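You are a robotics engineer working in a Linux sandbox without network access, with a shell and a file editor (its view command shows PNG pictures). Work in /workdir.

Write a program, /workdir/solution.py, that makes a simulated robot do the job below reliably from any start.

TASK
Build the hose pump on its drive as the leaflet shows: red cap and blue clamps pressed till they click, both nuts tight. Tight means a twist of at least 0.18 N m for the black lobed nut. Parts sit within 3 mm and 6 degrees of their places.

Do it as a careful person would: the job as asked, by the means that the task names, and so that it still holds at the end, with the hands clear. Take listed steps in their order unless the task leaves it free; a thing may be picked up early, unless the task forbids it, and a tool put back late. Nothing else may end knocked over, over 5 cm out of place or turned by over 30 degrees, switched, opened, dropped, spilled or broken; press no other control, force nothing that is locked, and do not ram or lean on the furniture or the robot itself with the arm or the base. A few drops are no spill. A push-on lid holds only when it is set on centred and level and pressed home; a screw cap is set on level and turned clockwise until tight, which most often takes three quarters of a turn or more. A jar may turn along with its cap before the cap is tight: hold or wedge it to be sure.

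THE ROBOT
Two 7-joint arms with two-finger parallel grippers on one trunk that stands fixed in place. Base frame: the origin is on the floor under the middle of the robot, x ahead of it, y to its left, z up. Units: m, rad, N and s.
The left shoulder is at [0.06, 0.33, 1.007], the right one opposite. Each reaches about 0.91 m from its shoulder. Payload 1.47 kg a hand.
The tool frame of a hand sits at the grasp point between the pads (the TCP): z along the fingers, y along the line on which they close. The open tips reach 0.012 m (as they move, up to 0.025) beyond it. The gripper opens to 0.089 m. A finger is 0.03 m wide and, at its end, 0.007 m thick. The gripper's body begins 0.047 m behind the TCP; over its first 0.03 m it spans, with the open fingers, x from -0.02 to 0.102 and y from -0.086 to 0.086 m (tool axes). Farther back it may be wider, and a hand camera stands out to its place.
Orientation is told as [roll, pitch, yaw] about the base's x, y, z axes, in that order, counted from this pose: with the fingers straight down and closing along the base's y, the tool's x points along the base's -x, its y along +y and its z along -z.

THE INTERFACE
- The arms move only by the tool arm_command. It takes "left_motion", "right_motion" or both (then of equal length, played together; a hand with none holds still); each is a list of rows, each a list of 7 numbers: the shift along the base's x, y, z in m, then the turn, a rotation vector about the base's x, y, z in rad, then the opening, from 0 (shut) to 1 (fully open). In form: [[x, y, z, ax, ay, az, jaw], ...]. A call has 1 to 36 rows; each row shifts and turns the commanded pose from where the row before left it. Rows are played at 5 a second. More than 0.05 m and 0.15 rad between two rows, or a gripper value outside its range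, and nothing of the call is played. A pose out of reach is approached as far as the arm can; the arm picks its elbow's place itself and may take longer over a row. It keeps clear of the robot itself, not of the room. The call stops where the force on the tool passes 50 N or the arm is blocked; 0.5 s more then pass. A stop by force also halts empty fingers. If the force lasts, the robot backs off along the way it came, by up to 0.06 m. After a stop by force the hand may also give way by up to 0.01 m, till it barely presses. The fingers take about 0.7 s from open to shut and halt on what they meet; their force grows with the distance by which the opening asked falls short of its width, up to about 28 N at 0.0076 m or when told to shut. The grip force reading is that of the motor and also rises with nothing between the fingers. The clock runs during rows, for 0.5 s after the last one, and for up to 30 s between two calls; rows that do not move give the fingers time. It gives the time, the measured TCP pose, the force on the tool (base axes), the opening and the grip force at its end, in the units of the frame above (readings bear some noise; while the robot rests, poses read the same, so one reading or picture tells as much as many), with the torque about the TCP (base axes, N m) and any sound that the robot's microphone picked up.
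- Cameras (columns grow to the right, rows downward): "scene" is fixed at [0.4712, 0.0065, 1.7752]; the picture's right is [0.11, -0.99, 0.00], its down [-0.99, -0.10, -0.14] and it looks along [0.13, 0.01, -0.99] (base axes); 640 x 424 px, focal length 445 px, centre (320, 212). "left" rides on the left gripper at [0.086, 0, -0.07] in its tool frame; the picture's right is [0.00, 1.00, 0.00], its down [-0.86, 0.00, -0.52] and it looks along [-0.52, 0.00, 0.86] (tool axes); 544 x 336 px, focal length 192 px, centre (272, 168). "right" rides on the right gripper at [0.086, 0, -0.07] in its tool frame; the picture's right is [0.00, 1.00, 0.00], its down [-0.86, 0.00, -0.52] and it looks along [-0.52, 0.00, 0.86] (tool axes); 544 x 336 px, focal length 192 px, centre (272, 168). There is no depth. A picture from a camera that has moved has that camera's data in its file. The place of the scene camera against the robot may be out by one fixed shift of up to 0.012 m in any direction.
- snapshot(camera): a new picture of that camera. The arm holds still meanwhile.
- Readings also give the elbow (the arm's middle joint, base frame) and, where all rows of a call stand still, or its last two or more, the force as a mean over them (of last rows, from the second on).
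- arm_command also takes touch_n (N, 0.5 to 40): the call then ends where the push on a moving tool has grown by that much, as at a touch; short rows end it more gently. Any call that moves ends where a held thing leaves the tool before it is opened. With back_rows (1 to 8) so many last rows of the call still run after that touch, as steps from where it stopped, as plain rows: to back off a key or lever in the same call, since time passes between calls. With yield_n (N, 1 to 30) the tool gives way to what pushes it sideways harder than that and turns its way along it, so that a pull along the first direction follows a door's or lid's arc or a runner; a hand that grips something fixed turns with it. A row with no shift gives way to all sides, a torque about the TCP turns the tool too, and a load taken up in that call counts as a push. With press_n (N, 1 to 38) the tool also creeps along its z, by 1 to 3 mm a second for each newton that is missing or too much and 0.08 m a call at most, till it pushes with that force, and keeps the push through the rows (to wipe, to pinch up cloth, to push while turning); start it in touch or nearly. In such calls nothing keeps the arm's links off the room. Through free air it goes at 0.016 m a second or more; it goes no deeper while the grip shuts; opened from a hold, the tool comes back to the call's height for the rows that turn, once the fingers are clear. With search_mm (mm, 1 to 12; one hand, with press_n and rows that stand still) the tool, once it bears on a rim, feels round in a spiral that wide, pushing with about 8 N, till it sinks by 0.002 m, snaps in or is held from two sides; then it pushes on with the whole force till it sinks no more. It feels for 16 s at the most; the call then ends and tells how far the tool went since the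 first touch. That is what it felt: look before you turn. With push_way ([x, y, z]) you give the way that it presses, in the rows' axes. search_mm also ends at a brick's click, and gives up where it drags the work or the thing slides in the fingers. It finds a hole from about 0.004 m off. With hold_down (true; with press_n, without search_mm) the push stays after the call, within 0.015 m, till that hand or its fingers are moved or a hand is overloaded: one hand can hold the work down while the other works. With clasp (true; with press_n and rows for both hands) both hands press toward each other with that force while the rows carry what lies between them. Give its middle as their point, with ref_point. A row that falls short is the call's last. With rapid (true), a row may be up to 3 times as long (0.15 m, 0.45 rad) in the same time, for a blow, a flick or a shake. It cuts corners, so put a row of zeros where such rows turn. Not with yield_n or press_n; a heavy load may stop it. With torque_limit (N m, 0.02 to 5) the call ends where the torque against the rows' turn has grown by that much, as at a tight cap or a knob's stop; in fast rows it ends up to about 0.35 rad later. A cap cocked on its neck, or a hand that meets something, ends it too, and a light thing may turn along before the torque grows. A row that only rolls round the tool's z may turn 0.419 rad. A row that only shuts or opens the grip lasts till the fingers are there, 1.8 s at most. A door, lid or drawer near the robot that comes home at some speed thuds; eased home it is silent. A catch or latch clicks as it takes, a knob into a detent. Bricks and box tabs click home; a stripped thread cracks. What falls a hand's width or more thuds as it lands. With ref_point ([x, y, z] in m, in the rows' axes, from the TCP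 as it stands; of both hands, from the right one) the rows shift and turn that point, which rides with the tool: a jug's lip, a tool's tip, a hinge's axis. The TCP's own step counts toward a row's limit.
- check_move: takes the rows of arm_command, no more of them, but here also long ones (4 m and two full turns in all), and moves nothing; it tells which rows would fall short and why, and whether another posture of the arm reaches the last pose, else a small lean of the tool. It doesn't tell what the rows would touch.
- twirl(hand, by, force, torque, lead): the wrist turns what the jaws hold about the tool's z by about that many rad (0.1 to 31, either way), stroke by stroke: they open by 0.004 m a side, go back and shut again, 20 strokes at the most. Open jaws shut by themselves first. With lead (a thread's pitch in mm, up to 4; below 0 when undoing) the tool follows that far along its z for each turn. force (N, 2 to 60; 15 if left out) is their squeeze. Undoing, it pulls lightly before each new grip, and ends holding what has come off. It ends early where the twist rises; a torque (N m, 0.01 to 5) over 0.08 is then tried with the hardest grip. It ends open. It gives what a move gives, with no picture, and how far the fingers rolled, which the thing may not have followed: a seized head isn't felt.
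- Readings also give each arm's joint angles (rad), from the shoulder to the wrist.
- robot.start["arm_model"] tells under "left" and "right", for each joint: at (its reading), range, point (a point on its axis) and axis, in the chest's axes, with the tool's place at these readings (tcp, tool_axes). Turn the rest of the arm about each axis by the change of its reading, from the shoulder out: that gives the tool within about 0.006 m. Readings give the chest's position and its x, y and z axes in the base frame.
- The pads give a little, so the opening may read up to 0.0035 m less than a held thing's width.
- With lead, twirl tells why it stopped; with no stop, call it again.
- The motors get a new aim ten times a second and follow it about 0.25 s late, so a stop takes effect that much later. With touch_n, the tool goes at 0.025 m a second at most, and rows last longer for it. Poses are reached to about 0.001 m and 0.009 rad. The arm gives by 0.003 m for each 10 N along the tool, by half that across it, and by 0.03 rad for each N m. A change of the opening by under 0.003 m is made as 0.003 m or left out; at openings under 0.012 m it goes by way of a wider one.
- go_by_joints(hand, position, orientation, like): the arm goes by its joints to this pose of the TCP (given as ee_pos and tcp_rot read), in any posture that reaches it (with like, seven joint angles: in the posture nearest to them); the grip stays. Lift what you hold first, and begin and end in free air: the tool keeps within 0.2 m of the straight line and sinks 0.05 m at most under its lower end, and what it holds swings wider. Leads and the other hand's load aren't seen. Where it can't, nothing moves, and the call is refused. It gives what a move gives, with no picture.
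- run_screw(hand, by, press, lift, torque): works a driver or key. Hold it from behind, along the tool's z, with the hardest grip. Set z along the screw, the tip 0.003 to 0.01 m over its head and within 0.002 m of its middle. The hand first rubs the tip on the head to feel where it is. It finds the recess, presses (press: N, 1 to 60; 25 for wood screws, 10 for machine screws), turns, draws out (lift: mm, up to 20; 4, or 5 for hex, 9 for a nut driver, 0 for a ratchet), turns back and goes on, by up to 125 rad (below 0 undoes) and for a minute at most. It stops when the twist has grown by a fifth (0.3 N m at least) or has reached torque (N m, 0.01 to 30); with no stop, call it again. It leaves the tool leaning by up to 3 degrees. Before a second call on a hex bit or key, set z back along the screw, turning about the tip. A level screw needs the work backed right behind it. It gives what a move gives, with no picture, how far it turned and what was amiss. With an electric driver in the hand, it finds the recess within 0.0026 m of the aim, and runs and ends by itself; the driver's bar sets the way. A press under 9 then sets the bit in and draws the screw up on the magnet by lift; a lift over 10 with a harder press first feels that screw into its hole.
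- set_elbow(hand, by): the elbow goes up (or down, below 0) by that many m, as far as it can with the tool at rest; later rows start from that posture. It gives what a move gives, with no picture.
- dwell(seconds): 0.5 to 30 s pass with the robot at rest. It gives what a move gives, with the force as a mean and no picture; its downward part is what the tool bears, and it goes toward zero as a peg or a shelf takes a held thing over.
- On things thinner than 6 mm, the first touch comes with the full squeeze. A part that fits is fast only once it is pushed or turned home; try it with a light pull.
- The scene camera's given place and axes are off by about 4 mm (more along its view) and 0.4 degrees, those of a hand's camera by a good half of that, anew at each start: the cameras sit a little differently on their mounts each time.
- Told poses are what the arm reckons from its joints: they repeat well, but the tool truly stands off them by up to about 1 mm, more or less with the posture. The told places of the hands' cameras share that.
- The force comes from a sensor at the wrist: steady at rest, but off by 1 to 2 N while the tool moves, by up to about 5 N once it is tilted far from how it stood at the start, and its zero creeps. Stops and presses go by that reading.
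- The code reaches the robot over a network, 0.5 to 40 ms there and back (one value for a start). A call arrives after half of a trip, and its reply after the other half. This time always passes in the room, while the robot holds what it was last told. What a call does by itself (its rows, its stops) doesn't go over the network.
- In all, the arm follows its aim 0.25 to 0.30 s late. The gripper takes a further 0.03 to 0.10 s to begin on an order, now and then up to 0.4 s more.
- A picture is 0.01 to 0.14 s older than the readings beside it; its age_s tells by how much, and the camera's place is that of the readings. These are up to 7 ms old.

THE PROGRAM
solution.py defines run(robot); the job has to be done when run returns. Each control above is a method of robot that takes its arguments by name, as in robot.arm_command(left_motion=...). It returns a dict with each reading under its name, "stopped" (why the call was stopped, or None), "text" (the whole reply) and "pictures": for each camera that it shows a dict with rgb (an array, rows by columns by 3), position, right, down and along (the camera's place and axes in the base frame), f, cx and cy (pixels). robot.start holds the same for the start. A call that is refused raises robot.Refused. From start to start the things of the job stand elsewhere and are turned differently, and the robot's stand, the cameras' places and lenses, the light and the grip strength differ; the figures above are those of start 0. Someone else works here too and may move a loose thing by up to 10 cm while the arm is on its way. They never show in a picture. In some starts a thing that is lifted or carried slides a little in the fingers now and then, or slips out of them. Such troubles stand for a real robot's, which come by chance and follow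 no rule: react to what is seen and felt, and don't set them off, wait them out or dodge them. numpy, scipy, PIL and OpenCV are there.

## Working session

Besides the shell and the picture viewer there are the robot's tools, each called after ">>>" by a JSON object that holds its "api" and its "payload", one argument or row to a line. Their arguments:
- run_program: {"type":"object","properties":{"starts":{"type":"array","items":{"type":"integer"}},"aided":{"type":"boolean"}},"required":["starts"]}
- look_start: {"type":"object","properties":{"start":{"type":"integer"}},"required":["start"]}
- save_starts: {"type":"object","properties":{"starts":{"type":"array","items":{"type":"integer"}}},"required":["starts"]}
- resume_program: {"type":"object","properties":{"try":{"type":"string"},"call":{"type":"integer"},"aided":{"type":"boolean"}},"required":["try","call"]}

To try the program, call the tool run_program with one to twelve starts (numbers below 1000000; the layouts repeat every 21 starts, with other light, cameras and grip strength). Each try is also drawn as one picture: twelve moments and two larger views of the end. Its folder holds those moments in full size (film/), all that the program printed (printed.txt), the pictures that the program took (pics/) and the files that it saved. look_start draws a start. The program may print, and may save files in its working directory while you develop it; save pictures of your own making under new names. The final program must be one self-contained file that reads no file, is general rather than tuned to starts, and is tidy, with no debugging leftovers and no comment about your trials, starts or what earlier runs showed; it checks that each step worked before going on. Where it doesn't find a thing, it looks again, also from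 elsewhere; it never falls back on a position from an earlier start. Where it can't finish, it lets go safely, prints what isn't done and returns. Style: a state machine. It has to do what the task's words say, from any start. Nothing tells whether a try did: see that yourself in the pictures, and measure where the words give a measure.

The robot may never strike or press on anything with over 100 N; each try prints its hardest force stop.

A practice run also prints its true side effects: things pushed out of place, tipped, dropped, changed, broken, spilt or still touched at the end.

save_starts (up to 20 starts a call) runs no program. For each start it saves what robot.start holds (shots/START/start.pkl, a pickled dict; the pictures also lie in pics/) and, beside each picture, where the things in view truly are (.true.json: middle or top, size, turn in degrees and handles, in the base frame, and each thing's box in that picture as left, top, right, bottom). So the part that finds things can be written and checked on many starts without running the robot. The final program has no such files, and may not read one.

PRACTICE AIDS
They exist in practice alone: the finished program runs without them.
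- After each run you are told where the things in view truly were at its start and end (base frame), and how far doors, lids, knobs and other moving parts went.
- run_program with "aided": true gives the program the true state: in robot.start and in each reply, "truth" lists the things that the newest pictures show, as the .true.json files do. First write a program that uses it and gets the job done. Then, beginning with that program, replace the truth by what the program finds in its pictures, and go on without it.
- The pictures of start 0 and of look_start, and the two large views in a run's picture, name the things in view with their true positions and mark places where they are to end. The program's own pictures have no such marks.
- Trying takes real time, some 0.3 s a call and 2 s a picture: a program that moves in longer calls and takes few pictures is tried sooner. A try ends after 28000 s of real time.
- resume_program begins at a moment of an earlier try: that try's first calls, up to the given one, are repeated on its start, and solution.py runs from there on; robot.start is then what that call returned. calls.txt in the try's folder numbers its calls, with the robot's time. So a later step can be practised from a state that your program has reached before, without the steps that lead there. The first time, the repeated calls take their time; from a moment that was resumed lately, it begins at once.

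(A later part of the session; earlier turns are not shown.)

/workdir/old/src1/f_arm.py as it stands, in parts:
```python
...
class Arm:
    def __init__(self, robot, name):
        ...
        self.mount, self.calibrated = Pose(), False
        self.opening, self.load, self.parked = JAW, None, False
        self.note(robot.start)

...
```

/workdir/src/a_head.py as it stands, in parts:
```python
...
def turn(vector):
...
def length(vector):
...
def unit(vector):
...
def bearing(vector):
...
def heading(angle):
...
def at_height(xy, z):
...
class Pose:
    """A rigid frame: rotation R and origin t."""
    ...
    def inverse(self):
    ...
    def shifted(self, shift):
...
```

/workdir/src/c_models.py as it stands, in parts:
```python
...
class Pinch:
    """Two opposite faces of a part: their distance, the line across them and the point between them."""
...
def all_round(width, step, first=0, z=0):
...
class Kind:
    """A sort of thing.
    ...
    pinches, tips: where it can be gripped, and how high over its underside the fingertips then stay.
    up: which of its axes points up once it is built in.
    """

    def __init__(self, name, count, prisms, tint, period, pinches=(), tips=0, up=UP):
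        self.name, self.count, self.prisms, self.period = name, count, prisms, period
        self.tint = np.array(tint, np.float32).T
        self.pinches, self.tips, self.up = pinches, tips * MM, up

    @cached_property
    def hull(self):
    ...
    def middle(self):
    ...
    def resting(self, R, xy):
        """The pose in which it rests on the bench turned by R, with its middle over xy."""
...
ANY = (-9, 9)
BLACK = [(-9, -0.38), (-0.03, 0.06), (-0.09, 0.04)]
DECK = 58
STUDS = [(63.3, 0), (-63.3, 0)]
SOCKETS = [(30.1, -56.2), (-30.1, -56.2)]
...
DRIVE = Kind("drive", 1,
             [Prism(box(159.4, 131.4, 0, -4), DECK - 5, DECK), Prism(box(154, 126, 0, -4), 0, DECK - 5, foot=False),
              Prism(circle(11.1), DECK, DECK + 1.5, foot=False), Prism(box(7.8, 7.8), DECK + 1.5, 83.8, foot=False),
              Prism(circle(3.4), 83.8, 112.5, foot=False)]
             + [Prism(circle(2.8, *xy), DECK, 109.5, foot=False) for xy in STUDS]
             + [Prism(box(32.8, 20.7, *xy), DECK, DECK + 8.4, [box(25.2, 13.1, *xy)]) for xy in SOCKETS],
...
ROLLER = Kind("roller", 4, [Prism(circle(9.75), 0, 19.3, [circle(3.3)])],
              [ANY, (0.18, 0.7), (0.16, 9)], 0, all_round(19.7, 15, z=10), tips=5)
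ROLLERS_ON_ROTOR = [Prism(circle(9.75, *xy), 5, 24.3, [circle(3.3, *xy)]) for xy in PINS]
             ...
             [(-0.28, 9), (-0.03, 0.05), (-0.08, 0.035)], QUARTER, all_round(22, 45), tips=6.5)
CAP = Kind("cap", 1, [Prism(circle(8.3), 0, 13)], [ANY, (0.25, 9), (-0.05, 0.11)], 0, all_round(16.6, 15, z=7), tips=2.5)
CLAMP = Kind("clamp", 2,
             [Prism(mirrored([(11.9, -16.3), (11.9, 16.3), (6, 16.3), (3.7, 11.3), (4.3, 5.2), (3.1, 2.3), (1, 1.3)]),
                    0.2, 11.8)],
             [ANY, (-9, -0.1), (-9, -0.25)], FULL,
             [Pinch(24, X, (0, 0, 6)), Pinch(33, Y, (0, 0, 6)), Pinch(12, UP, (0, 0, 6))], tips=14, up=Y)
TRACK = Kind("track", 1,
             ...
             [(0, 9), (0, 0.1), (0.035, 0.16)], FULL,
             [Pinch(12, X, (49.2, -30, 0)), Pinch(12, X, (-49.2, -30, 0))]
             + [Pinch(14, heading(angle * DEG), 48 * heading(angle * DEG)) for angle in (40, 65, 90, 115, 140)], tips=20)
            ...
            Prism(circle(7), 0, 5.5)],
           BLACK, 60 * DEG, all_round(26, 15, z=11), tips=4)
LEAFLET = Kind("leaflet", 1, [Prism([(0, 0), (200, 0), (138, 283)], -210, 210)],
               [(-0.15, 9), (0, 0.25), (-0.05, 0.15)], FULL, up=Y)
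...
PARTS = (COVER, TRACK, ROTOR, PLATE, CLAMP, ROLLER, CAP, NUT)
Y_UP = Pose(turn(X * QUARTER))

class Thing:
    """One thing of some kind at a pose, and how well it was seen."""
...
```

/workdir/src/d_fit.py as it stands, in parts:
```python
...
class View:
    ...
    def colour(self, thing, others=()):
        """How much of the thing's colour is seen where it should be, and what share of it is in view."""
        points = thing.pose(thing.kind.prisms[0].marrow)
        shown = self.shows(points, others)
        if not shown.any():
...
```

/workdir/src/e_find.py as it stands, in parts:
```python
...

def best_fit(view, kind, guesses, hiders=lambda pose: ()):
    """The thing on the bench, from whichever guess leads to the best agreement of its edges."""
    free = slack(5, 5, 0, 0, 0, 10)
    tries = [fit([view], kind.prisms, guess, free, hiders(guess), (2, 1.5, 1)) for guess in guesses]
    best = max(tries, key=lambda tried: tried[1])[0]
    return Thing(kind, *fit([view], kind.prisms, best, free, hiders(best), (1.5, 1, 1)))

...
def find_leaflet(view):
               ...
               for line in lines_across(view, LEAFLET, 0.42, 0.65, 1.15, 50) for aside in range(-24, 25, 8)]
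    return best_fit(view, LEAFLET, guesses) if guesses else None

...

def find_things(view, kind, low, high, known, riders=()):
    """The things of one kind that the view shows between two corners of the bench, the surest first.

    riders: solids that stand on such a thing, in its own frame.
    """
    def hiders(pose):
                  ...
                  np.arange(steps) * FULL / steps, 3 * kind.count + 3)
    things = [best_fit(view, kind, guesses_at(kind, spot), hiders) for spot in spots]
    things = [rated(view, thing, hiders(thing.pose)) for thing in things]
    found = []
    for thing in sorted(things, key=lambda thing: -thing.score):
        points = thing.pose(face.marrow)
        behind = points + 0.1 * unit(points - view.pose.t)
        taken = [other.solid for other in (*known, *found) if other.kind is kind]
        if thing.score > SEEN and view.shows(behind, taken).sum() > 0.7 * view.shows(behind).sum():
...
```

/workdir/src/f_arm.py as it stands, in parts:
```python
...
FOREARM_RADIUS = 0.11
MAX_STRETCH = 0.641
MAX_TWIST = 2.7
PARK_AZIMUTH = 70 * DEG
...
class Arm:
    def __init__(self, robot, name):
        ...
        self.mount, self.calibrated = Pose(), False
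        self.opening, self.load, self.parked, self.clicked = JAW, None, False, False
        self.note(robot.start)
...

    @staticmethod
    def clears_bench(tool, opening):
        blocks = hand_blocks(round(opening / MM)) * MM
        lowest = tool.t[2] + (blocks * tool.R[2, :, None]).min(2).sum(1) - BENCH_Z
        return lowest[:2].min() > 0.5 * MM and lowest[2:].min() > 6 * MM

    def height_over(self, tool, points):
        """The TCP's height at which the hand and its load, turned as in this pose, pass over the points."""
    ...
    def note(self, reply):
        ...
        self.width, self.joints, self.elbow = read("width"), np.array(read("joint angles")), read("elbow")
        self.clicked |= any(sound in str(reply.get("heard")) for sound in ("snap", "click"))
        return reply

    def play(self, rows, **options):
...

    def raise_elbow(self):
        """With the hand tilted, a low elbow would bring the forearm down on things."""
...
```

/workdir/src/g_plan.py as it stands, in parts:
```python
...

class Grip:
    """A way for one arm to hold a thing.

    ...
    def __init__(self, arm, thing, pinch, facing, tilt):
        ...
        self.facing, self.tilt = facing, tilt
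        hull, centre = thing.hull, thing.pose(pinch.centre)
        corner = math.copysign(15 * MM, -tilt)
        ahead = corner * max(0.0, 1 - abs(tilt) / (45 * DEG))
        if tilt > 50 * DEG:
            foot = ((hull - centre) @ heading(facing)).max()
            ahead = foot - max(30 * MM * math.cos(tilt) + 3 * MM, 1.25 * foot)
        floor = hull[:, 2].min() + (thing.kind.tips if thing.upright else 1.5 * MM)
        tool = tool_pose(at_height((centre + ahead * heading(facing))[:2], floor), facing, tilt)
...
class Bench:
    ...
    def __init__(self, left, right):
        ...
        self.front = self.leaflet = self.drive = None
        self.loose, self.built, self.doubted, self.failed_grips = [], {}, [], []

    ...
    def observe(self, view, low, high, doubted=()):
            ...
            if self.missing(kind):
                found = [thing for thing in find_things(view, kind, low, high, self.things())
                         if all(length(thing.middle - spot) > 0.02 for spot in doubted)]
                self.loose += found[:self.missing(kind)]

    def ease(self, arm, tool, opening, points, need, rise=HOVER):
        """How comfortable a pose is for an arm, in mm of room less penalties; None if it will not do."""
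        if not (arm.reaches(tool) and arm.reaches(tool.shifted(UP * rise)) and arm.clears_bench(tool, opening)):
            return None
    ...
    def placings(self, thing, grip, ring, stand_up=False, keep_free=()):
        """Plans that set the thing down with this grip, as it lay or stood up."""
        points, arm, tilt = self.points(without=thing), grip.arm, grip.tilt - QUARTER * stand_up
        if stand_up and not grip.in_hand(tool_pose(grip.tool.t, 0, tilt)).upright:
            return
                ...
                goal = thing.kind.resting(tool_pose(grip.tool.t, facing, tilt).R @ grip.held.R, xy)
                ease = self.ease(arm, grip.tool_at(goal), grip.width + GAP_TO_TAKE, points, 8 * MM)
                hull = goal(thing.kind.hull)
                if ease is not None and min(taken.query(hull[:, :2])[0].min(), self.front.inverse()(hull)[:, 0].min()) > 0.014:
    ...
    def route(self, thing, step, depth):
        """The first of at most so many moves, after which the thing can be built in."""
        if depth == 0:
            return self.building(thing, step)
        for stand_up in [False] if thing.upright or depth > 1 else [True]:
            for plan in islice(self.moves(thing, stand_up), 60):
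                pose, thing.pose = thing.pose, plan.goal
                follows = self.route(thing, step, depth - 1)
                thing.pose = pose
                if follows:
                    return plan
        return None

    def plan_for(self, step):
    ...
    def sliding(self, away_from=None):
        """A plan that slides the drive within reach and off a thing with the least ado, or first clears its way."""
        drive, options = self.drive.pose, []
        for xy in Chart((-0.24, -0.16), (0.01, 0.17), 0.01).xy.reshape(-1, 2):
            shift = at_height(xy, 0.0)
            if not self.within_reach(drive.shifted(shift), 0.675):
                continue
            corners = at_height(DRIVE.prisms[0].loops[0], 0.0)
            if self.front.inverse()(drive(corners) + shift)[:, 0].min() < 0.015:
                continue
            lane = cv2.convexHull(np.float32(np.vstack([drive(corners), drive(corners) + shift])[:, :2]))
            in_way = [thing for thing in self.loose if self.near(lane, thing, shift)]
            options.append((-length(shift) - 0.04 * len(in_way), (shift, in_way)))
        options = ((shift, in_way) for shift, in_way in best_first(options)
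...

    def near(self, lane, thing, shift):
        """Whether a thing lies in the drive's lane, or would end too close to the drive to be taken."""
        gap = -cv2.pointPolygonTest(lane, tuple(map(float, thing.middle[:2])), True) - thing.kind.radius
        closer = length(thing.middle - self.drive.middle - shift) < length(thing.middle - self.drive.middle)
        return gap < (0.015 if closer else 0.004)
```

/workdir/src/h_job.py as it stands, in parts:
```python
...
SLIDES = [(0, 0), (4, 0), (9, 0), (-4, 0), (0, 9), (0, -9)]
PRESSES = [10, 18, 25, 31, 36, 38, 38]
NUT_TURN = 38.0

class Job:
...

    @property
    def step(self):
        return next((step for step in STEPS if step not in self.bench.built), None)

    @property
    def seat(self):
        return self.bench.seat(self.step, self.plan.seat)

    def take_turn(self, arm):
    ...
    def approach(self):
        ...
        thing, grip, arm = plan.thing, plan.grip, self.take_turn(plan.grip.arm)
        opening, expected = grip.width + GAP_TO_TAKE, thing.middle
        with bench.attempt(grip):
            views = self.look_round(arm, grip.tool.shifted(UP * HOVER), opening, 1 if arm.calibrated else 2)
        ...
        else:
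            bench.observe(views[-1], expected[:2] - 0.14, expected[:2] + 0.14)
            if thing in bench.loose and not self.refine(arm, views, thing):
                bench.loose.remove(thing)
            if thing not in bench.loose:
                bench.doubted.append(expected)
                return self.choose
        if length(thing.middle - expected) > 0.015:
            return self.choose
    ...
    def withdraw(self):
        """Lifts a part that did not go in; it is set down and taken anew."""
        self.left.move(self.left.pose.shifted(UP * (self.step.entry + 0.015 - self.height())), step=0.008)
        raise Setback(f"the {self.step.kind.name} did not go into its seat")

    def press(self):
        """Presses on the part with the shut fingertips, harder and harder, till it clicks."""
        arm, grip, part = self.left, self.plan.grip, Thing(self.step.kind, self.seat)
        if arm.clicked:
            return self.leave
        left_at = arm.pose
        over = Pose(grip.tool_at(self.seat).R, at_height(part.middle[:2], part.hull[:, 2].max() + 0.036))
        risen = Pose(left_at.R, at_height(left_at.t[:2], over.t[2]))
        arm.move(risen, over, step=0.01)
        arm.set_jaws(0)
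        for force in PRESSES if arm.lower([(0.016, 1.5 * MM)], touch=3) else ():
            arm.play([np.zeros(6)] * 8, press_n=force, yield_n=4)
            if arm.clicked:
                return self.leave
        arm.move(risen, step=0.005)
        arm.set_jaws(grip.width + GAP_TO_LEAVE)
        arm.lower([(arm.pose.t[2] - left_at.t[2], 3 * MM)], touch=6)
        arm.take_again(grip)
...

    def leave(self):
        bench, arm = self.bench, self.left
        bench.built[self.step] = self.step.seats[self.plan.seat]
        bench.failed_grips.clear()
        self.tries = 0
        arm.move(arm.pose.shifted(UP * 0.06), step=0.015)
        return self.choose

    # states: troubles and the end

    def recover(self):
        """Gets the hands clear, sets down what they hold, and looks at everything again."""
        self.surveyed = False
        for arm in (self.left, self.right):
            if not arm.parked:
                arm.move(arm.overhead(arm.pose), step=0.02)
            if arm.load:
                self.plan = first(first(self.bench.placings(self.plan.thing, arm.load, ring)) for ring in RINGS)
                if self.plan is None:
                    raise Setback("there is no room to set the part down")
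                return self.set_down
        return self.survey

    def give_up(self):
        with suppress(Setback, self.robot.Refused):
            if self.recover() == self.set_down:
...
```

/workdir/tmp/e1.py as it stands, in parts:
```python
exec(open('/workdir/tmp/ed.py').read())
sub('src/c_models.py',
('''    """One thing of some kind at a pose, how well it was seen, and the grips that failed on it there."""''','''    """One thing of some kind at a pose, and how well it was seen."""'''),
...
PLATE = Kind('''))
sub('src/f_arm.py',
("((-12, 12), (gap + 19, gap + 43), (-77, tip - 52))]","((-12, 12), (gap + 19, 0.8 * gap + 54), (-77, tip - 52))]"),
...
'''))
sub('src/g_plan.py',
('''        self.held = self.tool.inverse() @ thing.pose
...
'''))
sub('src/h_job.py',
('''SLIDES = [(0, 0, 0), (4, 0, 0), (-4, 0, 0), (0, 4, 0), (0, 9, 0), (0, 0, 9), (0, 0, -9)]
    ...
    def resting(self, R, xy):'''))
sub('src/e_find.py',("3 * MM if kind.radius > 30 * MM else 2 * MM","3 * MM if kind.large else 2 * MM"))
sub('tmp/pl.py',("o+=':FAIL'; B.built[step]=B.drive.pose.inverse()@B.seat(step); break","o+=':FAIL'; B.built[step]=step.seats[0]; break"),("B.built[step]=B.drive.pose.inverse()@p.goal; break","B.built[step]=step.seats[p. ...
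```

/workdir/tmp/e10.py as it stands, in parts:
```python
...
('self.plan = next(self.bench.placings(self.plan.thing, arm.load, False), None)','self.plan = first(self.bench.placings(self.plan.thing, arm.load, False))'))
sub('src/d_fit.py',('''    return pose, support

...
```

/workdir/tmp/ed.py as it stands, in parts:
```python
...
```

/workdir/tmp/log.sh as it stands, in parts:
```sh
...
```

```bash
cd /workdir; cp tmp/final_023.py solution.py; echo ---205; tmp/log.sh 27 205 | grep -B6 -A12 MISSED | grep -v "^#.*\(take_stock\|search\|survey\|measure_drive\)"; echo ---209; tmp/log.sh 27 209 | grep -B5 -A10 "met something" | grep -v "^#.*\(take_stock\|search\|survey\|measure_drive\)"; echo ---202; tmp/log.sh 27 202 | grep -B3 -A1 "out of reach"; echo; for s in 201 202 203 205 209; do tmp/log.sh 27 $s | grep caught; done
```

```text
---205
      drive (648.6 39.7 740.0 y-3.1) 0.77 moved [[2.19 3.19 0.  ] [-0.   -0.    0.62]] TRUE[-0.5 -0.9 -0.2] tilt 0
#19 call 52 t=108 approach roller (570.0 130.1 740.0 y-3.1) right tilt 0 twist 60 -> (480.0 -190.0 740.0 y-75.0)
      refine (569.8 127.1 740.0 y-6.4) 0.83 TRUE[0.2 0.9 0.3] tilt 0
      mount [[-0.06  1.11 -0.14] [0.07 0.05 0.02]]
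#20 call 61 t=130 grasp 
   [63] 134s r 10 {'touch_n': 6} p=[569.4 126.9 769.3] F=[-0.1  0.6  0.1] Tz=0.01 w=35.3 
      MISSED width 0.0 TRUE[ 7.2 63.9  0.3] tilt 0
Setback: the fingers missed the roller.
#21 call 66 t=137 recover 
      observe lost roller(569.8 127.1 740.0 y-6.4) new roller(650.6 145.0 740.0 y0.7)0.71 missing []
#27 call 74 t=158 approach drive (648.6 39.6 740.0 y-3.1) left tilt 0 twist 23 -> (608.6 49.6 740.0 y-3.1)
#28 call 78 t=168 grasp 
   [80] 172s l 11 {'touch_n': 6} p=[648.   39.5 828.4] F=[ 0.  -0.2  0.3] Tz=-0.01 w=24.5 
#29 call 81 t=173 drag 
---209
#86 call 323 t=604 leave 
#88 call 324 t=606 approach track (719.0 292.9 740.0 y131.6) left tilt 0 twist 40 -> seat
      refine (718.5 291.6 740.0 y131.8) 0.82 TRUE[-10.6  -9.3   0.3] tilt 0
#89 call 328 t=612 grasp 
   [330] 615s l 10 {'touch_n': 6} p=[708.  348.4 800.9] F=[-0.8  0.4  1. ] Tz=0.00 w=28.0 TOUCH 9
Setback: the fingers met something at the track.
#90 call 330 t=615 recover 
      observe lost track(718.5 291.6 740.0 y131.8) new track(682.3 364.9 740.0 y132.4)0.86 missing []
#96 call 338 t=635 approach track (682.3 364.9 740.0 y132.4) left tilt 0 twist 34 -> seat
      refine (682.0 362.8 740.0 y132.5) 0.84 TRUE[-10.2  -8.8   0.3] tilt 0
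#97 call 342 t=645 grasp 
   [344] 649s l 11 {'touch_n': 6} p=[670.7 419.7 785.5] F=[-0.1  0.1 -0.2] Tz=-0.01 w=27.6 
---202
   [346] 643s l 8 {'press_n': 25, 'yield_n': 4} p=[640.8 100.3 881.7] F=[-4.1 -0.5 24.1] Tz=0.01 w=0.0 heard: snap
#103 call 346 t=643 leave 
#105 call 347 t=645 approach clamp (589.6 581.8 739.8 y30.1) left tilt 60 twist -87 -> (584.8 583.0 756.3 y60.0)
Setback: the left arm was stopped: out of reach.
#106 call 348 t=650 recover 

      caught True height 6.8 -> 6.8
      caught True height 6.9 -> 6.9
      caught True height 5.9 -> 5.9
      caught True height 6.5 -> 6.5
      caught True height 6.8 -> 6.8
      caught False height 2.7 -> 6.2
      caught True height 0.2 -> -0.4
      caught True height 6.4 -> 6.4
      caught True height 6.7 -> 6.7
      caught True height 6.7 -> 6.7
      caught True height 6.7 -> 6.7
      caught True height 7.1 -> 7.1
```

```bash
cd /workdir; tmp/log.sh 27 203 | sed -n '/torque asked\|strokes.*stopped/,$p' | grep -v "^#.*\(take_stock\|search\|survey\|measure_drive\|grasp\)" | head -48 | cut -c1-170; echo; tmp/log.sh 27 202 | grep -E "approach|drive \(" | head -30 | cut -c1-150
```

```text
   [719] 1616s l twirl {'by': 9.616999999999997, 'force': 15, 'torque': 0.26, 'lead': 1.0} p=[651.5 356.9 868.5] F=[ 0.1 -0.3  0.2] Tz=0.00 w=38.1 fingers rolled: 2.304 |
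#226 call 719 t=1616 leave 
#228 call 720 t=1619 approach nut (673.2 -13.6 740.0 y22.8) left tilt 0 twist 7 -> seat
      refine (673.9 -12.2 740.0 y20.9) 0.71 TRUE[ 0.  -1.  -0.2] tilt 0
   [726] 1629s l 11 {'touch_n': 6} p=[673.5 -11.9 769.2] F=[ 0.  -0.5 -0.2] Tz=0.01 w=42.0 
      noted [ 0.45 -0.14 -1.4 ] [-0.11  0.94 -1.17] elbow short 0 
#230 call 728 t=1630 align 
   [729] 1634s l 24 {} p=[692.7 159.6 845.5] F=[ 0.1 -0.6 -0.2] Tz=0.00 w=0.0 stopped in row 16 (left hand): the held thing left the tool
Setback: the part slipped out of the fingers.
#231 call 729 t=1634 recover 
      truth red rotor cap [0.693, 0.343, 0.805] 180
#237 call 737 t=1652 approach nut (695.3 111.3 740.0 y15.4) left tilt 0 twist 4 -> seat
      refine (696.2 111.8 740.0 y12.5) 0.43 TRUE[-1.1  1.2  4.9] tilt 90
   [743] 1667s l 10 {'touch_n': 6} p=[695.9 111.9 768.5] F=[ 0.6 -0.1  0. ] Tz=0.00 w=42.3 
      noted [-1.16  0.18 -1.6 ] [-0.02  0.25  3.06] elbow short 36 
#239 call 745 t=1669 align 
      hold  [0. 0. 0.] [0. 0. 0.] TRUE[-1.5 -1.7 -4.9] tilt 90
      hold  [0. 0. 0.] [0. 0. 0.] TRUE[-1.3 -1.3 -5. ] tilt 90
      hold  [0. 0. 0.] [0. 0. 0.] TRUE[-1.1 -1.4 -4.1] tilt 90
#240 call 754 t=1680 insert 
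   [755] 1682s l 16 {'touch_n': 5} p=[702.7 241.8 878.6] F=[ 0.5 -0.4  0.4] Tz=0.00 w=26.0 TOUCH 8
      off seat [[ 0.28  0.37 10.9 ] [-0.15  0.19  0.01]]
   [756] 1693s l 5 {'press_n': 12, 'search_mm': 3} p=[713.8 249.8 868.2] F=[ 1.5 -1.1  0.1] Tz=0.01 w=25.2 the left tool went since the first touch: [0.0104, 0.0083, -0.0
      off seat [[11.38  8.37  0.5 ] [-0.77 -0.73  0.35]]
#241 call 756 t=1693 start_nut 
   [758] 1697s l 6 {'touch_n': 4} p=[712.4 246.7 873.9] F=[ 0.1 -0.6  0.1] Tz=-0.01 w=25.2 TOUCH 6
      caught False height 2.7 -> 6.2
   [760] 1700s l 3 {'touch_n': 5} p=[712.9 247.6 872.6] F=[1.9 0.5 1.4] Tz=-0.01 w=24.9 
   [761] 1708s l 5 {'press_n': 12, 'search_mm': 3} p=[723.6 252.  868.1] F=[-2.   2.2  7.7] Tz=0.01 w=24.9 the left tool went since the first touch: [0.0086, 0.0034, 0.0]
   [763] 1711s l 6 {'touch_n': 4} p=[726.2 243.2 867.3] F=[ 0.9 -0.6  0.2] Tz=0.00 w=24.9 TOUCH 4
      caught True height 0.2 -> -0.4
#242 call 763 t=1711 tighten 
   [764] 1730s l twirl {'by': 31.0, 'force': 15, 'torque': 0.26, 'lead': 1.0} p=[708.4 217.9 866.7] F=[0.4 0.  0.3] Tz=-0.01 w=0.0 heard: thud | fingers rolled: 1.92 | st
Setback: the nut is no longer between the fingers.
#243 call 764 t=1730 recover 
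      truth red rotor cap [0.693, 0.343, 0.805] 180
#249 call 772 t=1752 approach nut (716.0 196.4 740.0 y9.7) left tilt 0 twist -54 -> seat
      refine (716.5 196.7 740.0 y8.3) 0.77 TRUE[ 0.7  0.4 -0.2] tilt 0
   [778] 1766s l 10 {'touch_n': 6} p=[717.  196.2 768.8] F=[ 0.4 -0.1  0.3] Tz=0.00 w=42.0 
      noted [-0.94  0.14 -1.1 ] [ 0.1   0.18 -1.17] elbow short 44 
#251 call 780 t=1767 align 
      hold  [0. 0. 0.] [0. 0. 0.] TRUE[-0.7 -0.4 -0.9] tilt 0
      hold  [0. 0. 0.] [0. 0. 0.] TRUE[-0.5 -0.3 -1. ] tilt 0
      hold  [0. 0. 0.] [0. 0. 0.] TRUE[-0.6 -0.7 -0.8] tilt 1
#252 call 789 t=1778 insert 
   [790] 1780s l 16 {'touch_n': 5} p=[703.1 241.3 874.2] F=[ 0.8 -0.5 -0.1] Tz=0.00 w=25.2 TOUCH 10
      off seat [[0.31 0.12 6.4 ] [ 0.04 -0.18 -0.11]]
#253 call 790 t=1780 start_nut 

      drive (835.0 64.5 740.0 y-8.9) 0.64 moved [[-4.38 -1.5  -0.  ] [-0.    0.   -0.27]] TRUE[-0.7  0.2 -0.2] tilt 0
#5 call 9 t=24 approach clamp (604.8 146.8 740.0 y7.6) left tilt 0 twist 26 -> (590.0 580.0 739.8 y30.0)
#9 call 23 t=58 approach roller (672.3 119.5 740.0 y-4.5) left tilt 0 twist 29 -> (570.0 -50.0 740.0 y-45.0)
#13 call 37 t=84 approach drive (835.0 64.5 740.0 y-8.9) left tilt 38 twist 10 -> (625.0 94.5 740.0 y-8.9)
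      drive (834.2 65.0 740.0 y-8.8) 0.68 moved [[-0.86  0.59  0.  ] [0.  0.  0.1]] TRUE[ 0.1 -0.4 -0.2] tilt 0
      drive (803.2 72.1 740.0 y-8.3) 0.66 moved [[3.7 2.2 0. ] [-0.    0.    0.53]] TRUE[ 0.1 -0.4 -0.2] tilt 0
#18 call 53 t=114 approach drive (803.2 72.1 740.0 y-8.3) left tilt 30 twist 11 -> (623.2 92.1 740.0 y-8.3)
      drive (802.2 72.6 740.0 y-8.2) 0.67 moved [[-0.99  0.44  0.  ] [ 0.   -0.    0.11]] TRUE[ 1.  -0.9 -0.2] tilt 0
      drive (770.8 77.2 740.0 y-7.8) 0.66 moved [[3.33 0.84 0.  ] [-0.   -0.    0.41]] TRUE[-0.5 -0.5 -0.2] tilt 0
#23 call 69 t=141 approach drive (770.8 77.2 740.0 y-7.8) left tilt 20 twist 12 -> (630.8 107.2 740.0 y-7.8)
      drive (739.3 87.4 740.0 y-7.6) 0.68 moved [[3.31 2.76 0.  ] [-0.   -0.    0.11]] TRUE[-0.  -0.7 -0.2] tilt 0
#28 call 84 t=168 approach drive (739.3 87.4 740.0 y-7.6) left tilt 10 twist 12 -> (629.3 107.4 740.0 y-7.6)
      drive (707.4 96.6 740.0 y-7.2) 0.68 moved [[2.69 3.05 0.  ] [-0.   -0.    0.44]] TRUE[-0.2 -0.9 -0.2] tilt 0
#33 call 99 t=194 approach drive (707.4 96.6 740.0 y-7.2) left tilt 0 twist 13 -> (627.4 96.6 740.0 y-7.2)
      drive (674.3 98.9 740.0 y-6.8) 0.69 moved [[1.93 2.34 0.  ] [-0.   -0.    0.47]] TRUE[-0.  -0.1 -0.2] tilt 0
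#38 call 113 t=217 approach drive (674.3 98.9 740.0 y-6.8) left tilt 0 twist 14 -> (624.3 98.9 740.0 y-6.8)
      drive (641.0 100.8 740.0 y-6.5) 0.67 moved [[1.79 1.96 0.  ] [-0.    0.    0.39]] TRUE[ 0.2 -0.  -0.2] tilt 0
#43 call 127 t=241 approach rotor (597.4 293.3 740.0 y52.8) left tilt 0 twist 12 -> seat
#49 call 149 t=278 approach roller (570.7 -50.7 740.0 y-45.0) left tilt 0 twist 7 -> seat
#55 call 170 t=310 approach roller (741.6 172.2 740.0 y-1.7) left tilt 0 twist 56 -> seat
#61 call 191 t=342 approach roller (640.8 -203.4 740.0 y2.1) right tilt 0 twist 5 -> (570.0 -110.0 740.0 y15.0)
#70 call 216 t=395 approach roller (568.8 -108.4 740.0 y14.8) left tilt 0 twist -4 -> seat
#76 call 237 t=430 approach roller (725.5 -330.9 740.0 y2.7) right tilt 0 twist 3 -> (570.0 -110.0 740.0 y30.0)
#78 call 242 t=442 approach roller (734.1 -342.9 740.0 y-5.5) right tilt 0 twist -4 -> (570.0 -110.0 740.0 y30.0)
#82 call 256 t=467 approach roller (570.2 -109.6 740.0 y30.0) left tilt 0 twist -4 -> seat
#88 call 280 t=519 approach plate (668.8 477.3 740.0 y2.5) left tilt 0 twist -11 -> seat
#94 call 303 t=562 approach cap (654.5 -79.1 740.0 y4.5) right tilt 0 twist 27 -> (590.0 -80.0 740.0 y-15.0)
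#98 call 319 t=593 approach cap (589.6 -80.6 740.0 y-15.0) left tilt 0 twist -7 -> seat
#105 call 347 t=645 approach clamp (589.6 581.8 739.8 y30.1) left tilt 60 twist -87 -> (584.8 583.0 756.3 y60.0)
      drive (640.8 100.8 740.0 y-6.5) 0.70 moved [[ 1.05 -1.1   0.  ] [-0.    0.   -0.05]] TRUE[ 0.4 -0.1 -0.2] tilt 0
```

```bash
cd /workdir; cp -r src old/src5; python - <<'E'
exec(open('/workdir/tmp/ed.py').read())
sub('src/c_models.py',
('''    up: which of its axes points up once it is built in.
    """

    def __init__(self, name, count, prisms, tint, period, pinches=(), tips=0, up=UP):
        self.name, self.count, self.prisms, self.period = name, count, prisms, period
        self.tint = np.array(tint, np.float32).T
        self.pinches, self.tips, self.up = pinches, tips * MM, up
''','''    up: which of its axes points up once it is built in.
    falls: the turns from its first pose into the others in which it can come to rest.
    """

    def __init__(self, name, count, prisms, tint, period, pinches=(), tips=0, up=UP, falls=()):
        self.name, self.count, self.prisms, self.period = name, count, prisms, period
        self.tint = np.array(tint, np.float32).T
        self.pinches, self.tips, self.up, self.falls = pinches, tips * MM, up, falls
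'''),
("DECK = 58\n","ON_SIDE, ON_EDGE, OVERTURNED = turn(X * QUARTER), turn(Y * QUARTER), turn(X * HALF)\nDECK = 58\n"),
("0, all_round(19.7, 15, z=10), tips=5)","0, all_round(19.7, 15, z=10), tips=5, falls=[ON_SIDE])"),
('''CAP = Kind("cap", 1, [Prism(circle(8.3), 0, 13)], [ANY, (0.25, 9), (-0.05, 0.11)], 0, all_round(16.6, 15, z=7), tips=2.5)''',
'''CAP = Kind("cap", 1, [Prism(circle(8.3), 0, 13), Prism(circle(3.6), 0, 0.1)],
           [ANY, (0.25, 9), (-0.05, 0.11)], 0, all_round(16.6, 15, z=7), tips=2.5, falls=[ON_SIDE, OVERTURNED])'''),
("Pinch(12, UP, (0, 0, 6))], tips=14, up=Y)","Pinch(12, UP, (0, 0, 6))], tips=14, up=Y,\n             falls=[ON_SIDE, ON_SIDE.T, ON_EDGE])"),
("[Pinch(12, X, (49.2, -30, 0)), Pinch(12, X, (-49.2, -30, 0))]","[Pinch(12, X, (49.2, -31.5, 0)), Pinch(12, X, (-49.2, -31.5, 0))]"),
("BLACK, 60 * DEG, all_round(26, 15, z=11), tips=4)","BLACK, 60 * DEG, all_round(26, 15, z=11), tips=4, falls=[ON_SIDE, OVERTURNED])"),
("Y_UP = Pose(turn(X * QUARTER))","Y_UP = Pose(ON_SIDE)"),
('''    @property
    def upright(self):
        return self.pose.R[2] @ self.kind.up > 0.9
''','''    @property
    def up(self):
        return self.pose.R @ self.kind.up

    @property
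    def upright(self):
        return self.up[2] > 0.9
'''))
sub('src/d_fit.py',
('''        points = thing.pose(thing.kind.prisms[0].marrow)
        shown = self.shows(points, others)''','''        points = thing.face
        shown = self.shows(points, others)'''))
sub('src/c_models.py',
('''    @property
    def solid(self):''','''    @property
    def face(self):
        """Points under its main face, or halfway through it where that does not lie on top."""
        prism = self.kind.prisms[0]
        return self.pose(prism.marrow - UP * (self.pose.lean > 0.5) * (prism.z1 - prism.z0) / 2)

    @property
    def solid(self):'''))
sub('src/e_find.py',
('''def best_fit(view, kind, guesses, hiders=lambda pose: ()):''','''def best_fit(views, kind, guesses, hiders=lambda pose: ()):'''),
("fit([view], kind.prisms, guess, free, hiders(guess), (2, 1.5, 1))","fit(views, kind.prisms, guess, free, hiders(guess), (2, 1.5, 1))"),
("fit([view], kind.prisms, best, free, hiders(best), (1.5, 1, 1))","fit(views, kind.prisms, best, free, hiders(best), (1.5, 1, 1))"),
("best_fit(view, LEAFLET, guesses)","best_fit([view], LEAFLET, guesses)"),
('''def find_things(view, kind, low, high, known, riders=()):
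    """The things of one kind that the view shows between two corners of the bench, the surest first.

    riders: solids that stand on such a thing, in its own frame.
    """''','''def lies_at(kind, xy):
    """The poses in which a thing may have come to rest at this spot after a fall."""
    return [kind.resting(turn(UP * yaw) @ lie, xy) for lie in (np.eye(3), *kind.falls)
            for yaw in np.arange(0, FULL if abs(lie[2, 2]) < 0.5 else kind.period + 1e-6, 20 * DEG)]


def find_things(view, kind, low, high, known, riders=(), upset=False):
    """The things of one kind that the view shows between two corners of the bench, the surest first.

    riders: solids that stand on such a thing, in its own frame.
    upset: whether such a thing may have fallen over.
    """'''),
('''    things = [best_fit(view, kind, guesses_at(kind, spot), hiders) for spot in spots]
''','''    things = [best_fit([view], kind, guesses_at(kind, spot) + (lies_at(kind, spot.t[:2]) if upset else []), hiders)
              for spot in spots]
'''),
('''        points = thing.pose(face.marrow)
        behind = points + 0.1 * unit(points - view.pose.t)
''','''        behind = thing.face + 0.1 * unit(thing.face - view.pose.t)
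'''))
sub('src/f_arm.py',
('''    @staticmethod
    def clears_bench(tool, opening):
        blocks = hand_blocks(round(opening / MM)) * MM
        lowest = tool.t[2] + (blocks * tool.R[2, :, None]).min(2).sum(1) - BENCH_Z
        return lowest[:2].min() > 0.5 * MM and lowest[2:].min() > 6 * MM
''','''    @staticmethod
    def spare_height(tool, opening):
        """How much lower the hand could be without coming too near the bench; the fingertips may come nearest."""
        blocks = hand_blocks(round(opening / MM)) * MM
        lowest = tool.t[2] + (blocks * tool.R[2, :, None]).min(2).sum(1) - BENCH_Z
        return min(lowest[:2].min() - 0.5 * MM, lowest[2:].min() - 6 * MM)
'''),
("self.opening, self.load, self.parked, self.clicked = JAW, None, False, False","self.opening, self.load, self.parked = JAW, None, False\n        self.clicked = self.popped = False"),
('''for sound in ("snap", "click"))
''','''for sound in ("snap", "click"))
        self.popped |= "pop" in str(reply.get("heard"))
'''))
sub('src/g_plan.py',
('''        hull, centre = thing.hull, thing.pose(pinch.centre)
        corner''','''        centre = thing.pose(pinch.centre)
        corner'''),
('''            foot = ((hull - centre) @ heading(facing)).max()
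            ahead = foot - max(30 * MM * math.cos(tilt) + 3 * MM, 1.25 * foot)
        floor = hull[:, 2].min()''','''            ahead = 2 * MM if thing.up[2] < -0.9 else -4 * MM
        floor = thing.hull[:, 2].min()'''),
("self.loose, self.built, self.doubted, self.failed_grips = [], {}, [], []","self.loose, self.built, self.doubted, self.failed_grips, self.upset = [], {}, [], [], set()"),
("find_things(view, kind, low, high, self.things())\n","find_things(view, kind, low, high, self.things(), upset=kind in self.upset)\n"),
('''    def ease(self, arm,''','''    def check_lie(self, views, thing):
        """Sees which way up a thing lies that may have fallen over."""
        others = self.solids(without=thing)
        kept, other = (best_fit(views, thing.kind, guesses, lambda _: others)
                       for guesses in ([thing.pose], lies_at(thing.kind, thing.middle[:2])))
        thing.pose = (other if other.score > kept.score + 0.03 else kept).pose

    def ease(self, arm,'''),
("and arm.clears_bench(tool, opening)):","and arm.spare_height(tool, opening) > 0):"),
('''        """Plans that set the thing down with this grip, as it lay or stood up."""''',
 '''        """Plans that set the thing down with this grip, as it lay or a quarter turn nearer to upright."""'''),
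("if stand_up and not grip.in_hand(tool_pose(grip.tool.t, 0, tilt)).upright:","if stand_up and grip.in_hand(tool_pose(grip.tool.t, 0, tilt)).up[2] < thing.up[2] + 0.9:"),
('''                ease = self.ease(arm, grip.tool_at(goal), grip.width + GAP_TO_TAKE, points, 8 * MM)
''','''                goal = goal.shifted(UP * max(0, 0.5 * MM - arm.spare_height(grip.tool_at(goal), grip.width)))
                ease = self.ease(arm, grip.tool_at(goal), grip.width + GAP_TO_TAKE, points, 8 * MM)
'''),
('''        for stand_up in [False] if thing.upright or depth > 1 else [True]:
            for plan in islice(self.moves(thing, stand_up), 60):
                pose, thing.pose = thing.pose, plan.goal
                follows = self.route(thing, step, depth - 1)
                thing.pose = pose
                if follows:
                    return plan
        return None
''','''        stand_up = depth == 1 and not thing.upright
        for plan in islice(self.moves(thing, stand_up), 60):
            pose, thing.pose = thing.pose, plan.goal
            follows = (stand_up and not thing.upright) or self.route(thing, step, depth - 1)
            thing.pose = pose
            if follows:
                return plan
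        return None
'''),
('''"""The first of at most so many moves, after which the thing can be built in."""''','''"""The first of so many moves, after which the thing can be built in, or is no longer upside down."""'''),
('''            lane = cv2.convexHull(np.float32(np.vstack([drive(corners), drive(corners) + shift])[:, :2]))
            in_way = [thing for thing in self.loose if self.near(lane, thing, shift)]
''','''            lane = np.vstack([corners, corners + shift])
            in_way = [thing for thing, gap in gaps.items() if gap_to(lane, thing) < min(gap - 1 * MM, 0.015)]
'''),
('''        drive, options = self.drive.pose, []
''','''        drive, options = self.drive.pose, []
        corners = drive(at_height(DRIVE.prisms[0].loops[0], 0.0))
        gaps = {thing: gap_to(corners, thing) for thing in self.loose}
'''),
('''            corners = at_height(DRIVE.prisms[0].loops[0], 0.0)
            if self.front.inverse()(drive(corners) + shift)[:, 0].min() < 0.015:''','''            if self.front.inverse()(corners + shift)[:, 0].min() < 0.015:'''),
('''
    def near(self, lane, thing, shift):
        """Whether a thing lies in the drive's lane, or would end too close to the drive to be taken."""
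        gap = -cv2.pointPolygonTest(lane, tuple(map(float, thing.middle[:2])), True) - thing.kind.radius
        closer = length(thing.middle - self.drive.middle - shift) < length(thing.middle - self.drive.middle)
        return gap < (0.015 if closer else 0.004)
''',''),
('''class Grip:
''','''def gap_to(corners, thing):
    """How far a thing lies from the patch of bench that these points span."""
    patch = cv2.convexHull(np.float32(corners[:, :2]))
    return -cv2.pointPolygonTest(patch, tuple(map(float, thing.middle[:2])), True) - thing.kind.radius


class Grip:
'''))
sub('src/h_job.py',
("opening, expected = grip.width + GAP_TO_TAKE, thing.middle\n","opening, expected = grip.width + GAP_TO_TAKE, Thing(thing.kind, thing.pose)\n"),
('''            bench.observe(views[-1], expected[:2] - 0.14, expected[:2] + 0.14)
''','''            bench.observe(views[-1], expected.middle[:2] - 0.14, expected.middle[:2] + 0.14)
            if thing in bench.loose and thing.kind in bench.upset:
                bench.check_lie(views, thing)
'''),
("bench.doubted.append(expected)","bench.doubted.append(expected.middle)"),
("        if length(thing.middle - expected) > 0.015:","        if length(thing.middle - expected.middle) > 0.015 or thing.up @ expected.up < 0.9:"),
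('''        self.surveyed = False
        for arm in''','''        self.surveyed = False
        if self.plan and self.plan.thing.kind.falls:
            self.bench.upset.add(self.plan.thing.kind)
        for arm in'''),
("self.left.pose.shifted(UP * (self.step.entry + 0.015 - self.height())), step=0.008)","self.left.pose.shifted(UP * (self.step.entry + 0.015 - self.height())), step=GENTLE)"),
('''    def press(self):
        """Presses on the part with the shut fingertips, harder and harder, till it clicks."""
        arm, grip, part = self.left, self.plan.grip, Thing(self.step.kind, self.seat)
        if arm.clicked:
            return self.leave
        left_at = arm.pose
        over = Pose(grip.tool_at(self.seat).R, at_height(part.middle[:2], part.hull[:, 2].max() + 0.036))
        risen = Pose(left_at.R, at_height(left_at.t[:2], over.t[2]))
        arm.move(risen, over, step=0.01)
        arm.set_jaws(0)
        for force in PRESSES if arm.lower([(0.016, 1.5 * MM)], touch=3) else ():
            arm.play([np.zeros(6)] * 8, press_n=force, yield_n=4)
            if arm.clicked:
                return self.leave
        arm.move(risen, step=0.005)
        arm.set_jaws(grip.width + GAP_TO_LEAVE)
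''','''    def press(self):
        """Makes a part click home, or takes it again."""
        arm, grip = self.left, self.plan.grip
        left_at = arm.pose
        if arm.clicked or arm.press_home(Thing(self.step.kind, self.seat), grip.tool_at(self.seat).R):
            return self.leave
        arm.move(Pose(left_at.R, at_height(left_at.t[:2], arm.pose.t[2] + 0.012)), step=GENTLE)
        arm.set_jaws(grip.width + GAP_TO_LEAVE)
'''),
('''        arm.move(arm.pose.shifted(UP * 0.06), step=0.015)
        return self.choose
''','''        arm.move(arm.pose.shifted(UP * 0.06), step=GENTLE)
        return self.press_again if arm.popped else self.choose

    def press_again(self):
        """Something was heard to come unclipped: presses the clipped parts till one of them clicks."""
        bench, arm = self.bench, self.left
        for step in [step for step in bench.built if step.kind in (CAP, CLAMP)]:
            clicked = arm.press_home(Thing(step.kind, bench.drive.pose @ bench.built[step]), arm.pose.R)
            arm.move(arm.overhead(arm.pose), step=GENTLE)
            if clicked:
                arm.popped = False
                return self.choose
        print("The cap or a clamp has come loose and does not click again.")
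        return self.give_up
'''),
("PRESSES = [10, 18, 25, 31, 36, 38, 38]\n",""))
sub('src/f_arm.py',
("MAX_STRETCH = 0.641\n","GENTLE = 4 * MM\nPRESSES = [10, 18, 25, 31, 36, 38, 38]\nMAX_STRETCH = 0.641\n"),
('''    def raise_elbow(self):''','''    def press_home(self, part, R):
        """Presses on a part with the shut fingertips, harder and harder. Tells whether it clicked."""
        over = Pose(R, at_height(part.middle[:2], part.hull[:, 2].max() + 0.036))
        height = max(self.pose.t[2], over.t[2])
        self.move(*(Pose(pose.R, at_height(pose.t[:2], height)) for pose in (self.pose, over)), over, step=GENTLE)
        self.set_jaws(0)
        self.clicked = False
        for force in PRESSES if self.lower([(0.016, 1.5 * MM)], touch=3) else ():
            if not self.clicked:
                self.play([np.zeros(6)] * 8, press_n=force, yield_n=4)
        return self.clicked

    def raise_elbow(self):'''))
E
grep -n "clears_bench\|\.near(" -r src tmp/*.py | head; cat tmp/lib.py | head -30; cat tmp/mc.py
```

```text
tmp/final.py:716:    def clears_bench(tool, opening):
tmp/final.py:1010:        if not (arm.reaches(tool) and arm.reaches(tool.shifted(UP * rise)) and arm.clears_bench(tool, opening)):
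tmp/final.py:1143:            in_way = [thing for thing in self.loose if self.near(lane, thing, shift)]
tmp/final_023.py:723:    def clears_bench(tool, opening):
tmp/final_023.py:1051:        if not (arm.reaches(tool) and arm.reaches(tool.shifted(UP * rise)) and arm.clears_bench(tool, opening)):
tmp/final_023.py:1190:            in_way = [thing for thing in self.loose if self.near(lane, thing, shift)]
import pickle, sys, json, glob, time
from PIL import Image
for _f in sorted(glob.glob('/workdir/src/[a-z]_*.py')): exec(compile(open(_f).read(),_f,'exec'))
np.set_printoptions(precision=4,suppress=True,linewidth=160)
def grid(ims,cols,out='/workdir/tmp/v.png'):
    ims=list(ims)
    while len(ims)%cols: ims.append(np.zeros_like(ims[0]))
    Image.fromarray(np.vstack([np.hstack(ims[i:i+cols]) for i in range(0,len(ims),cols)])).save(out)
def told_of(p): return Pose(Rotation.from_matrix(np.array([p["right"], p["down"], p["along"]], float).T).as_matrix(), p["position"])
def overlay(view,items,size=500,pad=1.25,text=None,others=(),focus=None):
    uvs=[]
    for shape,pose in items:
        e=Edges(view,shape,pose,[it for it in items if it[1] is not pose]+list(others)); uvs.append(view.project(pose(e.points)))
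    a=np.vstack(uvs if focus is None else [uvs[k] for k in focus])
    if len(a)==0: a=np.array([[0,0],[544,336.]])
    c=(a.min(0)+a.max(0))/2; h=(a.max(0)-a.min(0)).max()/2*pad+2; s=size/(2*h)
    M=np.array([[s,0,size/2-s*c[0]],[0,s,size/2-s*c[1]]])
    im=cv2.warpAffine(view.rgb,M,(size,size),flags=cv2.INTER_CUBIC)
    for k,uv in enumerate(uvs):
        for p in uv: cv2.circle(im,tuple(np.round(((p-c)*s+size/2)*16).astype(int)),12,[(0,255,0),(255,0,255),(0,255,255)][k%3],-1,cv2.LINE_AA,4)
    if text: cv2.putText(im,text,(4,14),0,0.5,(255,255,0),1)
    return im
KIND={'pump drive':DRIVE,'cream pump track':TRACK,'black pump rotor':ROTOR,'orange roller':ROLLER,'silver rotor plate':PLATE,'clear pump cover':COVER,'red rotor cap':CAP,'blue tube clamp':CLAMP,'black lobed nut':NUT}
OFF={DRIVE:4,TRACK:-7.3,COVER:-7.5}
def true_things(T):
    out=[]
    for t in T:
        if t['name'] not in KIND: continue
        k=KIND[t['name']]
        out.append(Thing(k,Pose.level(*t['centre'][:2],.74,t['yaw']*DEG+(HALF if k is CLAMP else 0))@Pose(t=(0,OFF.get(k,0)*MM,0))))
exec(open('/workdir/tmp/pl.py').read())
def jitter(B,rng):
    for t in B.loose+[B.drive]: t.pose=t.pose.shifted(np.r_[rng.normal(0,.003,2),0]).turned(UP*rng.normal(0,1.5*DEG))
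    B.front=B.front.shifted(X*rng.normal(0,.005))
def scatter(B,rng):
    B.drive.pose=B.drive.pose.shifted(np.r_[rng.uniform(0,.02),rng.normal(0,.03),0]).turned(UP*rng.uniform(0,FULL))
    placed=[B.drive,B.leaflet]
    for t in sorted(B.loose,key=lambda t:-t.kind.radius):
        tree=cKDTree(np.vstack([p.hull for p in placed])[:,:2])
        for _ in range(5000):
            xy=rng.uniform((.4,-.36),(.92,.52))
            if min(length(xy-a.shoulder[:2]) for a in B.arms)>.84: continue
            t.pose=t.kind.resting(turn(UP*rng.uniform(0,FULL)),xy)
            if B.front.inverse()(t.hull)[:,0].min()>.02 and tree.query(t.hull[:,:2])[0].min()>GAP and tree.query(xy)[0]>t.kind.radius*.7+GAP: break
        placed.append(t)
GAP=.025
def make(mode,k):
    rng=np.random.default_rng(k); B=bench_of(k%20); (jitter if mode=='j' else scatter)(B,rng); return B
if __name__=='__main__':
    mode=sys.argv[1]; bad=0; ks=range(int(sys.argv[2]),int(sys.argv[3]))
    for k in ks:
        r=simulate(make(mode,k))
        if 'FAIL' in r or 'LOOP' in r: bad+=1; print(mode,k,k%20,r[:260],flush=True)
    print(mode,'bad',bad,'of',len(ks))
```

```bash
cd /workdir; python - <<'E'
exec(open('/workdir/tmp/ed.py').read())
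s=open('src/h_job.py').read()
a=s.index("    def leave(self):"); b=s.index("    # states: troubles and the end")
s=s[:a]+'''    def leave(self):
        bench, arm, step = self.bench, self.left, self.step
        bench.built[step] = step.seats[self.plan.seat]
        bench.failed_grips.clear()
        self.tries = 0
        arm.move(arm.pose.shifted(UP * 0.06), step=GENTLE)
        return self.press_again if arm.popped and step.kind in (CAP, CLAMP, TRACK) else self.choose

    def press_again(self):
        """Something was heard to come unclipped: presses the clipped parts again, and sees that they are there."""
        bench, arm = self.bench, self.left
        arm.popped = False
        for step in [step for step in bench.built if step.kind in (CAP, CLAMP)]:
            part = Thing(step.kind, bench.drive.pose @ bench.built[step])
            clicked = arm.press_home(part, arm.pose.R)
            arm.move(arm.overhead(arm.pose).shifted(UP * 0.01), step=GENTLE)
            if clicked:
                break
            colour, share = arm.look().colour(part)
            if share > 0.2 and colour < 0.3:
                del bench.built[step]
                bench.upset.add(step.kind)
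        return self.choose

'''+s[b:]
open('src/h_job.py','w').write(s)
E
cat > tmp/x2.py <<'E'
# drop test: topples small parts on purpose and lets the job stand them up again
exec_x1=True
import random
TEST=[STEPS[i] for i in (11,6,1,11,7,6,11,1)]
Job.step=property(lambda self: TEST[0] if TEST else None)
Bench.on_drive=lambda self,step,pose: STEPS[0].seats[0]@pose if step.on_rotor else pose
_plf=Bench.plan_for
DROPPED=[None]
def plf(self,step):
    things=[t for t in self.loose if t.kind is step.kind]
    if DROPPED[0] is not None and things: things=[min(things,key=lambda t:length(t.middle-DROPPED[0]))]
    else: things=sorted(things,key=lambda t:length(t.middle-self.left.shoulder))
    return first(self.route(t,step,d) for d in range(3) for t in things)
Bench.plan_for=plf
def align(self):
    arm,b,thing=self.left,self.bench,self.plan.thing
    if DROPPED[0] is not None:
        print('RESULT',thing.kind.name,tstr(self.robot,thing))
        arm.release(GAP_TO_TAKE); b.loose.append(thing); arm.move(arm.pose.shifted(UP*HOVER),step=0.02)
        TEST.pop(0); DROPPED[0]=None; self.tries=0
        return self.choose
    rng=random.Random(self.robot.n)
    xy=Chart((0.45,-0.1),(0.66,0.55),0.01).xy.reshape(-1,2)
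    room=np.minimum(cKDTree(b.points()[:,:2]).query(xy)[0],0.8*b.front.inverse()(at_height(xy,0.0))[:,0])
    room[length(xy-arm.shoulder[:2])>0.62]=0
    spot=at_height(xy[room.argmax()],0.83)
    az=bearing(spot-arm.shoulder)
    arm.carry(tool_pose(spot,az),b.points())
    arm.move(tool_pose(spot,az,rng.uniform(35,60)*DEG).shifted(-UP*rng.uniform(0.0,0.04)),step=0.02)
    arm.release(GAP_TO_TAKE); DROPPED[0]=spot
    self.robot.dwell(seconds=2)
    raise Setback('dropped for the test')
Job.align=align; wrap_state('align')
_cl=Bench.check_lie
def cl(self,views,thing):
    u=thing.up; _cl(self,views,thing); rob=self.left.robot
    print('      lie',thing.kind.name,u,'->',thing.up,tstr(rob,thing))
Bench.check_lie=cl
_gu=Job.give_up
def gu(self):
    if TEST:
        print('RESULT GAVE UP',TEST[0].kind.name); TEST.pop(0); DROPPED[0]=None; self.tries=0
        return self.recover
    return None
gu.__name__='give_up'; Job.give_up=gu
MAX_TRIES=12
E
cat tmp/x1.py tmp/x2.py > tmp/x12.py; python tmp/mc.py j 0 20; python tmp/mc.py r 0 20;  python tmp/build.py --extra tmp/x12.py
```

```text
j bad 0 of 20
r 13 13 0 0.0 rotor:FAIL roller:FAIL roller:FAIL roller:FAIL roller:FAIL plate:FAIL cap:FAIL clamp:FAIL clamp:FAIL track:FAIL cover:FAIL nut:FAIL nut:FAIL
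r bad 1 of 20
1922 lines
```

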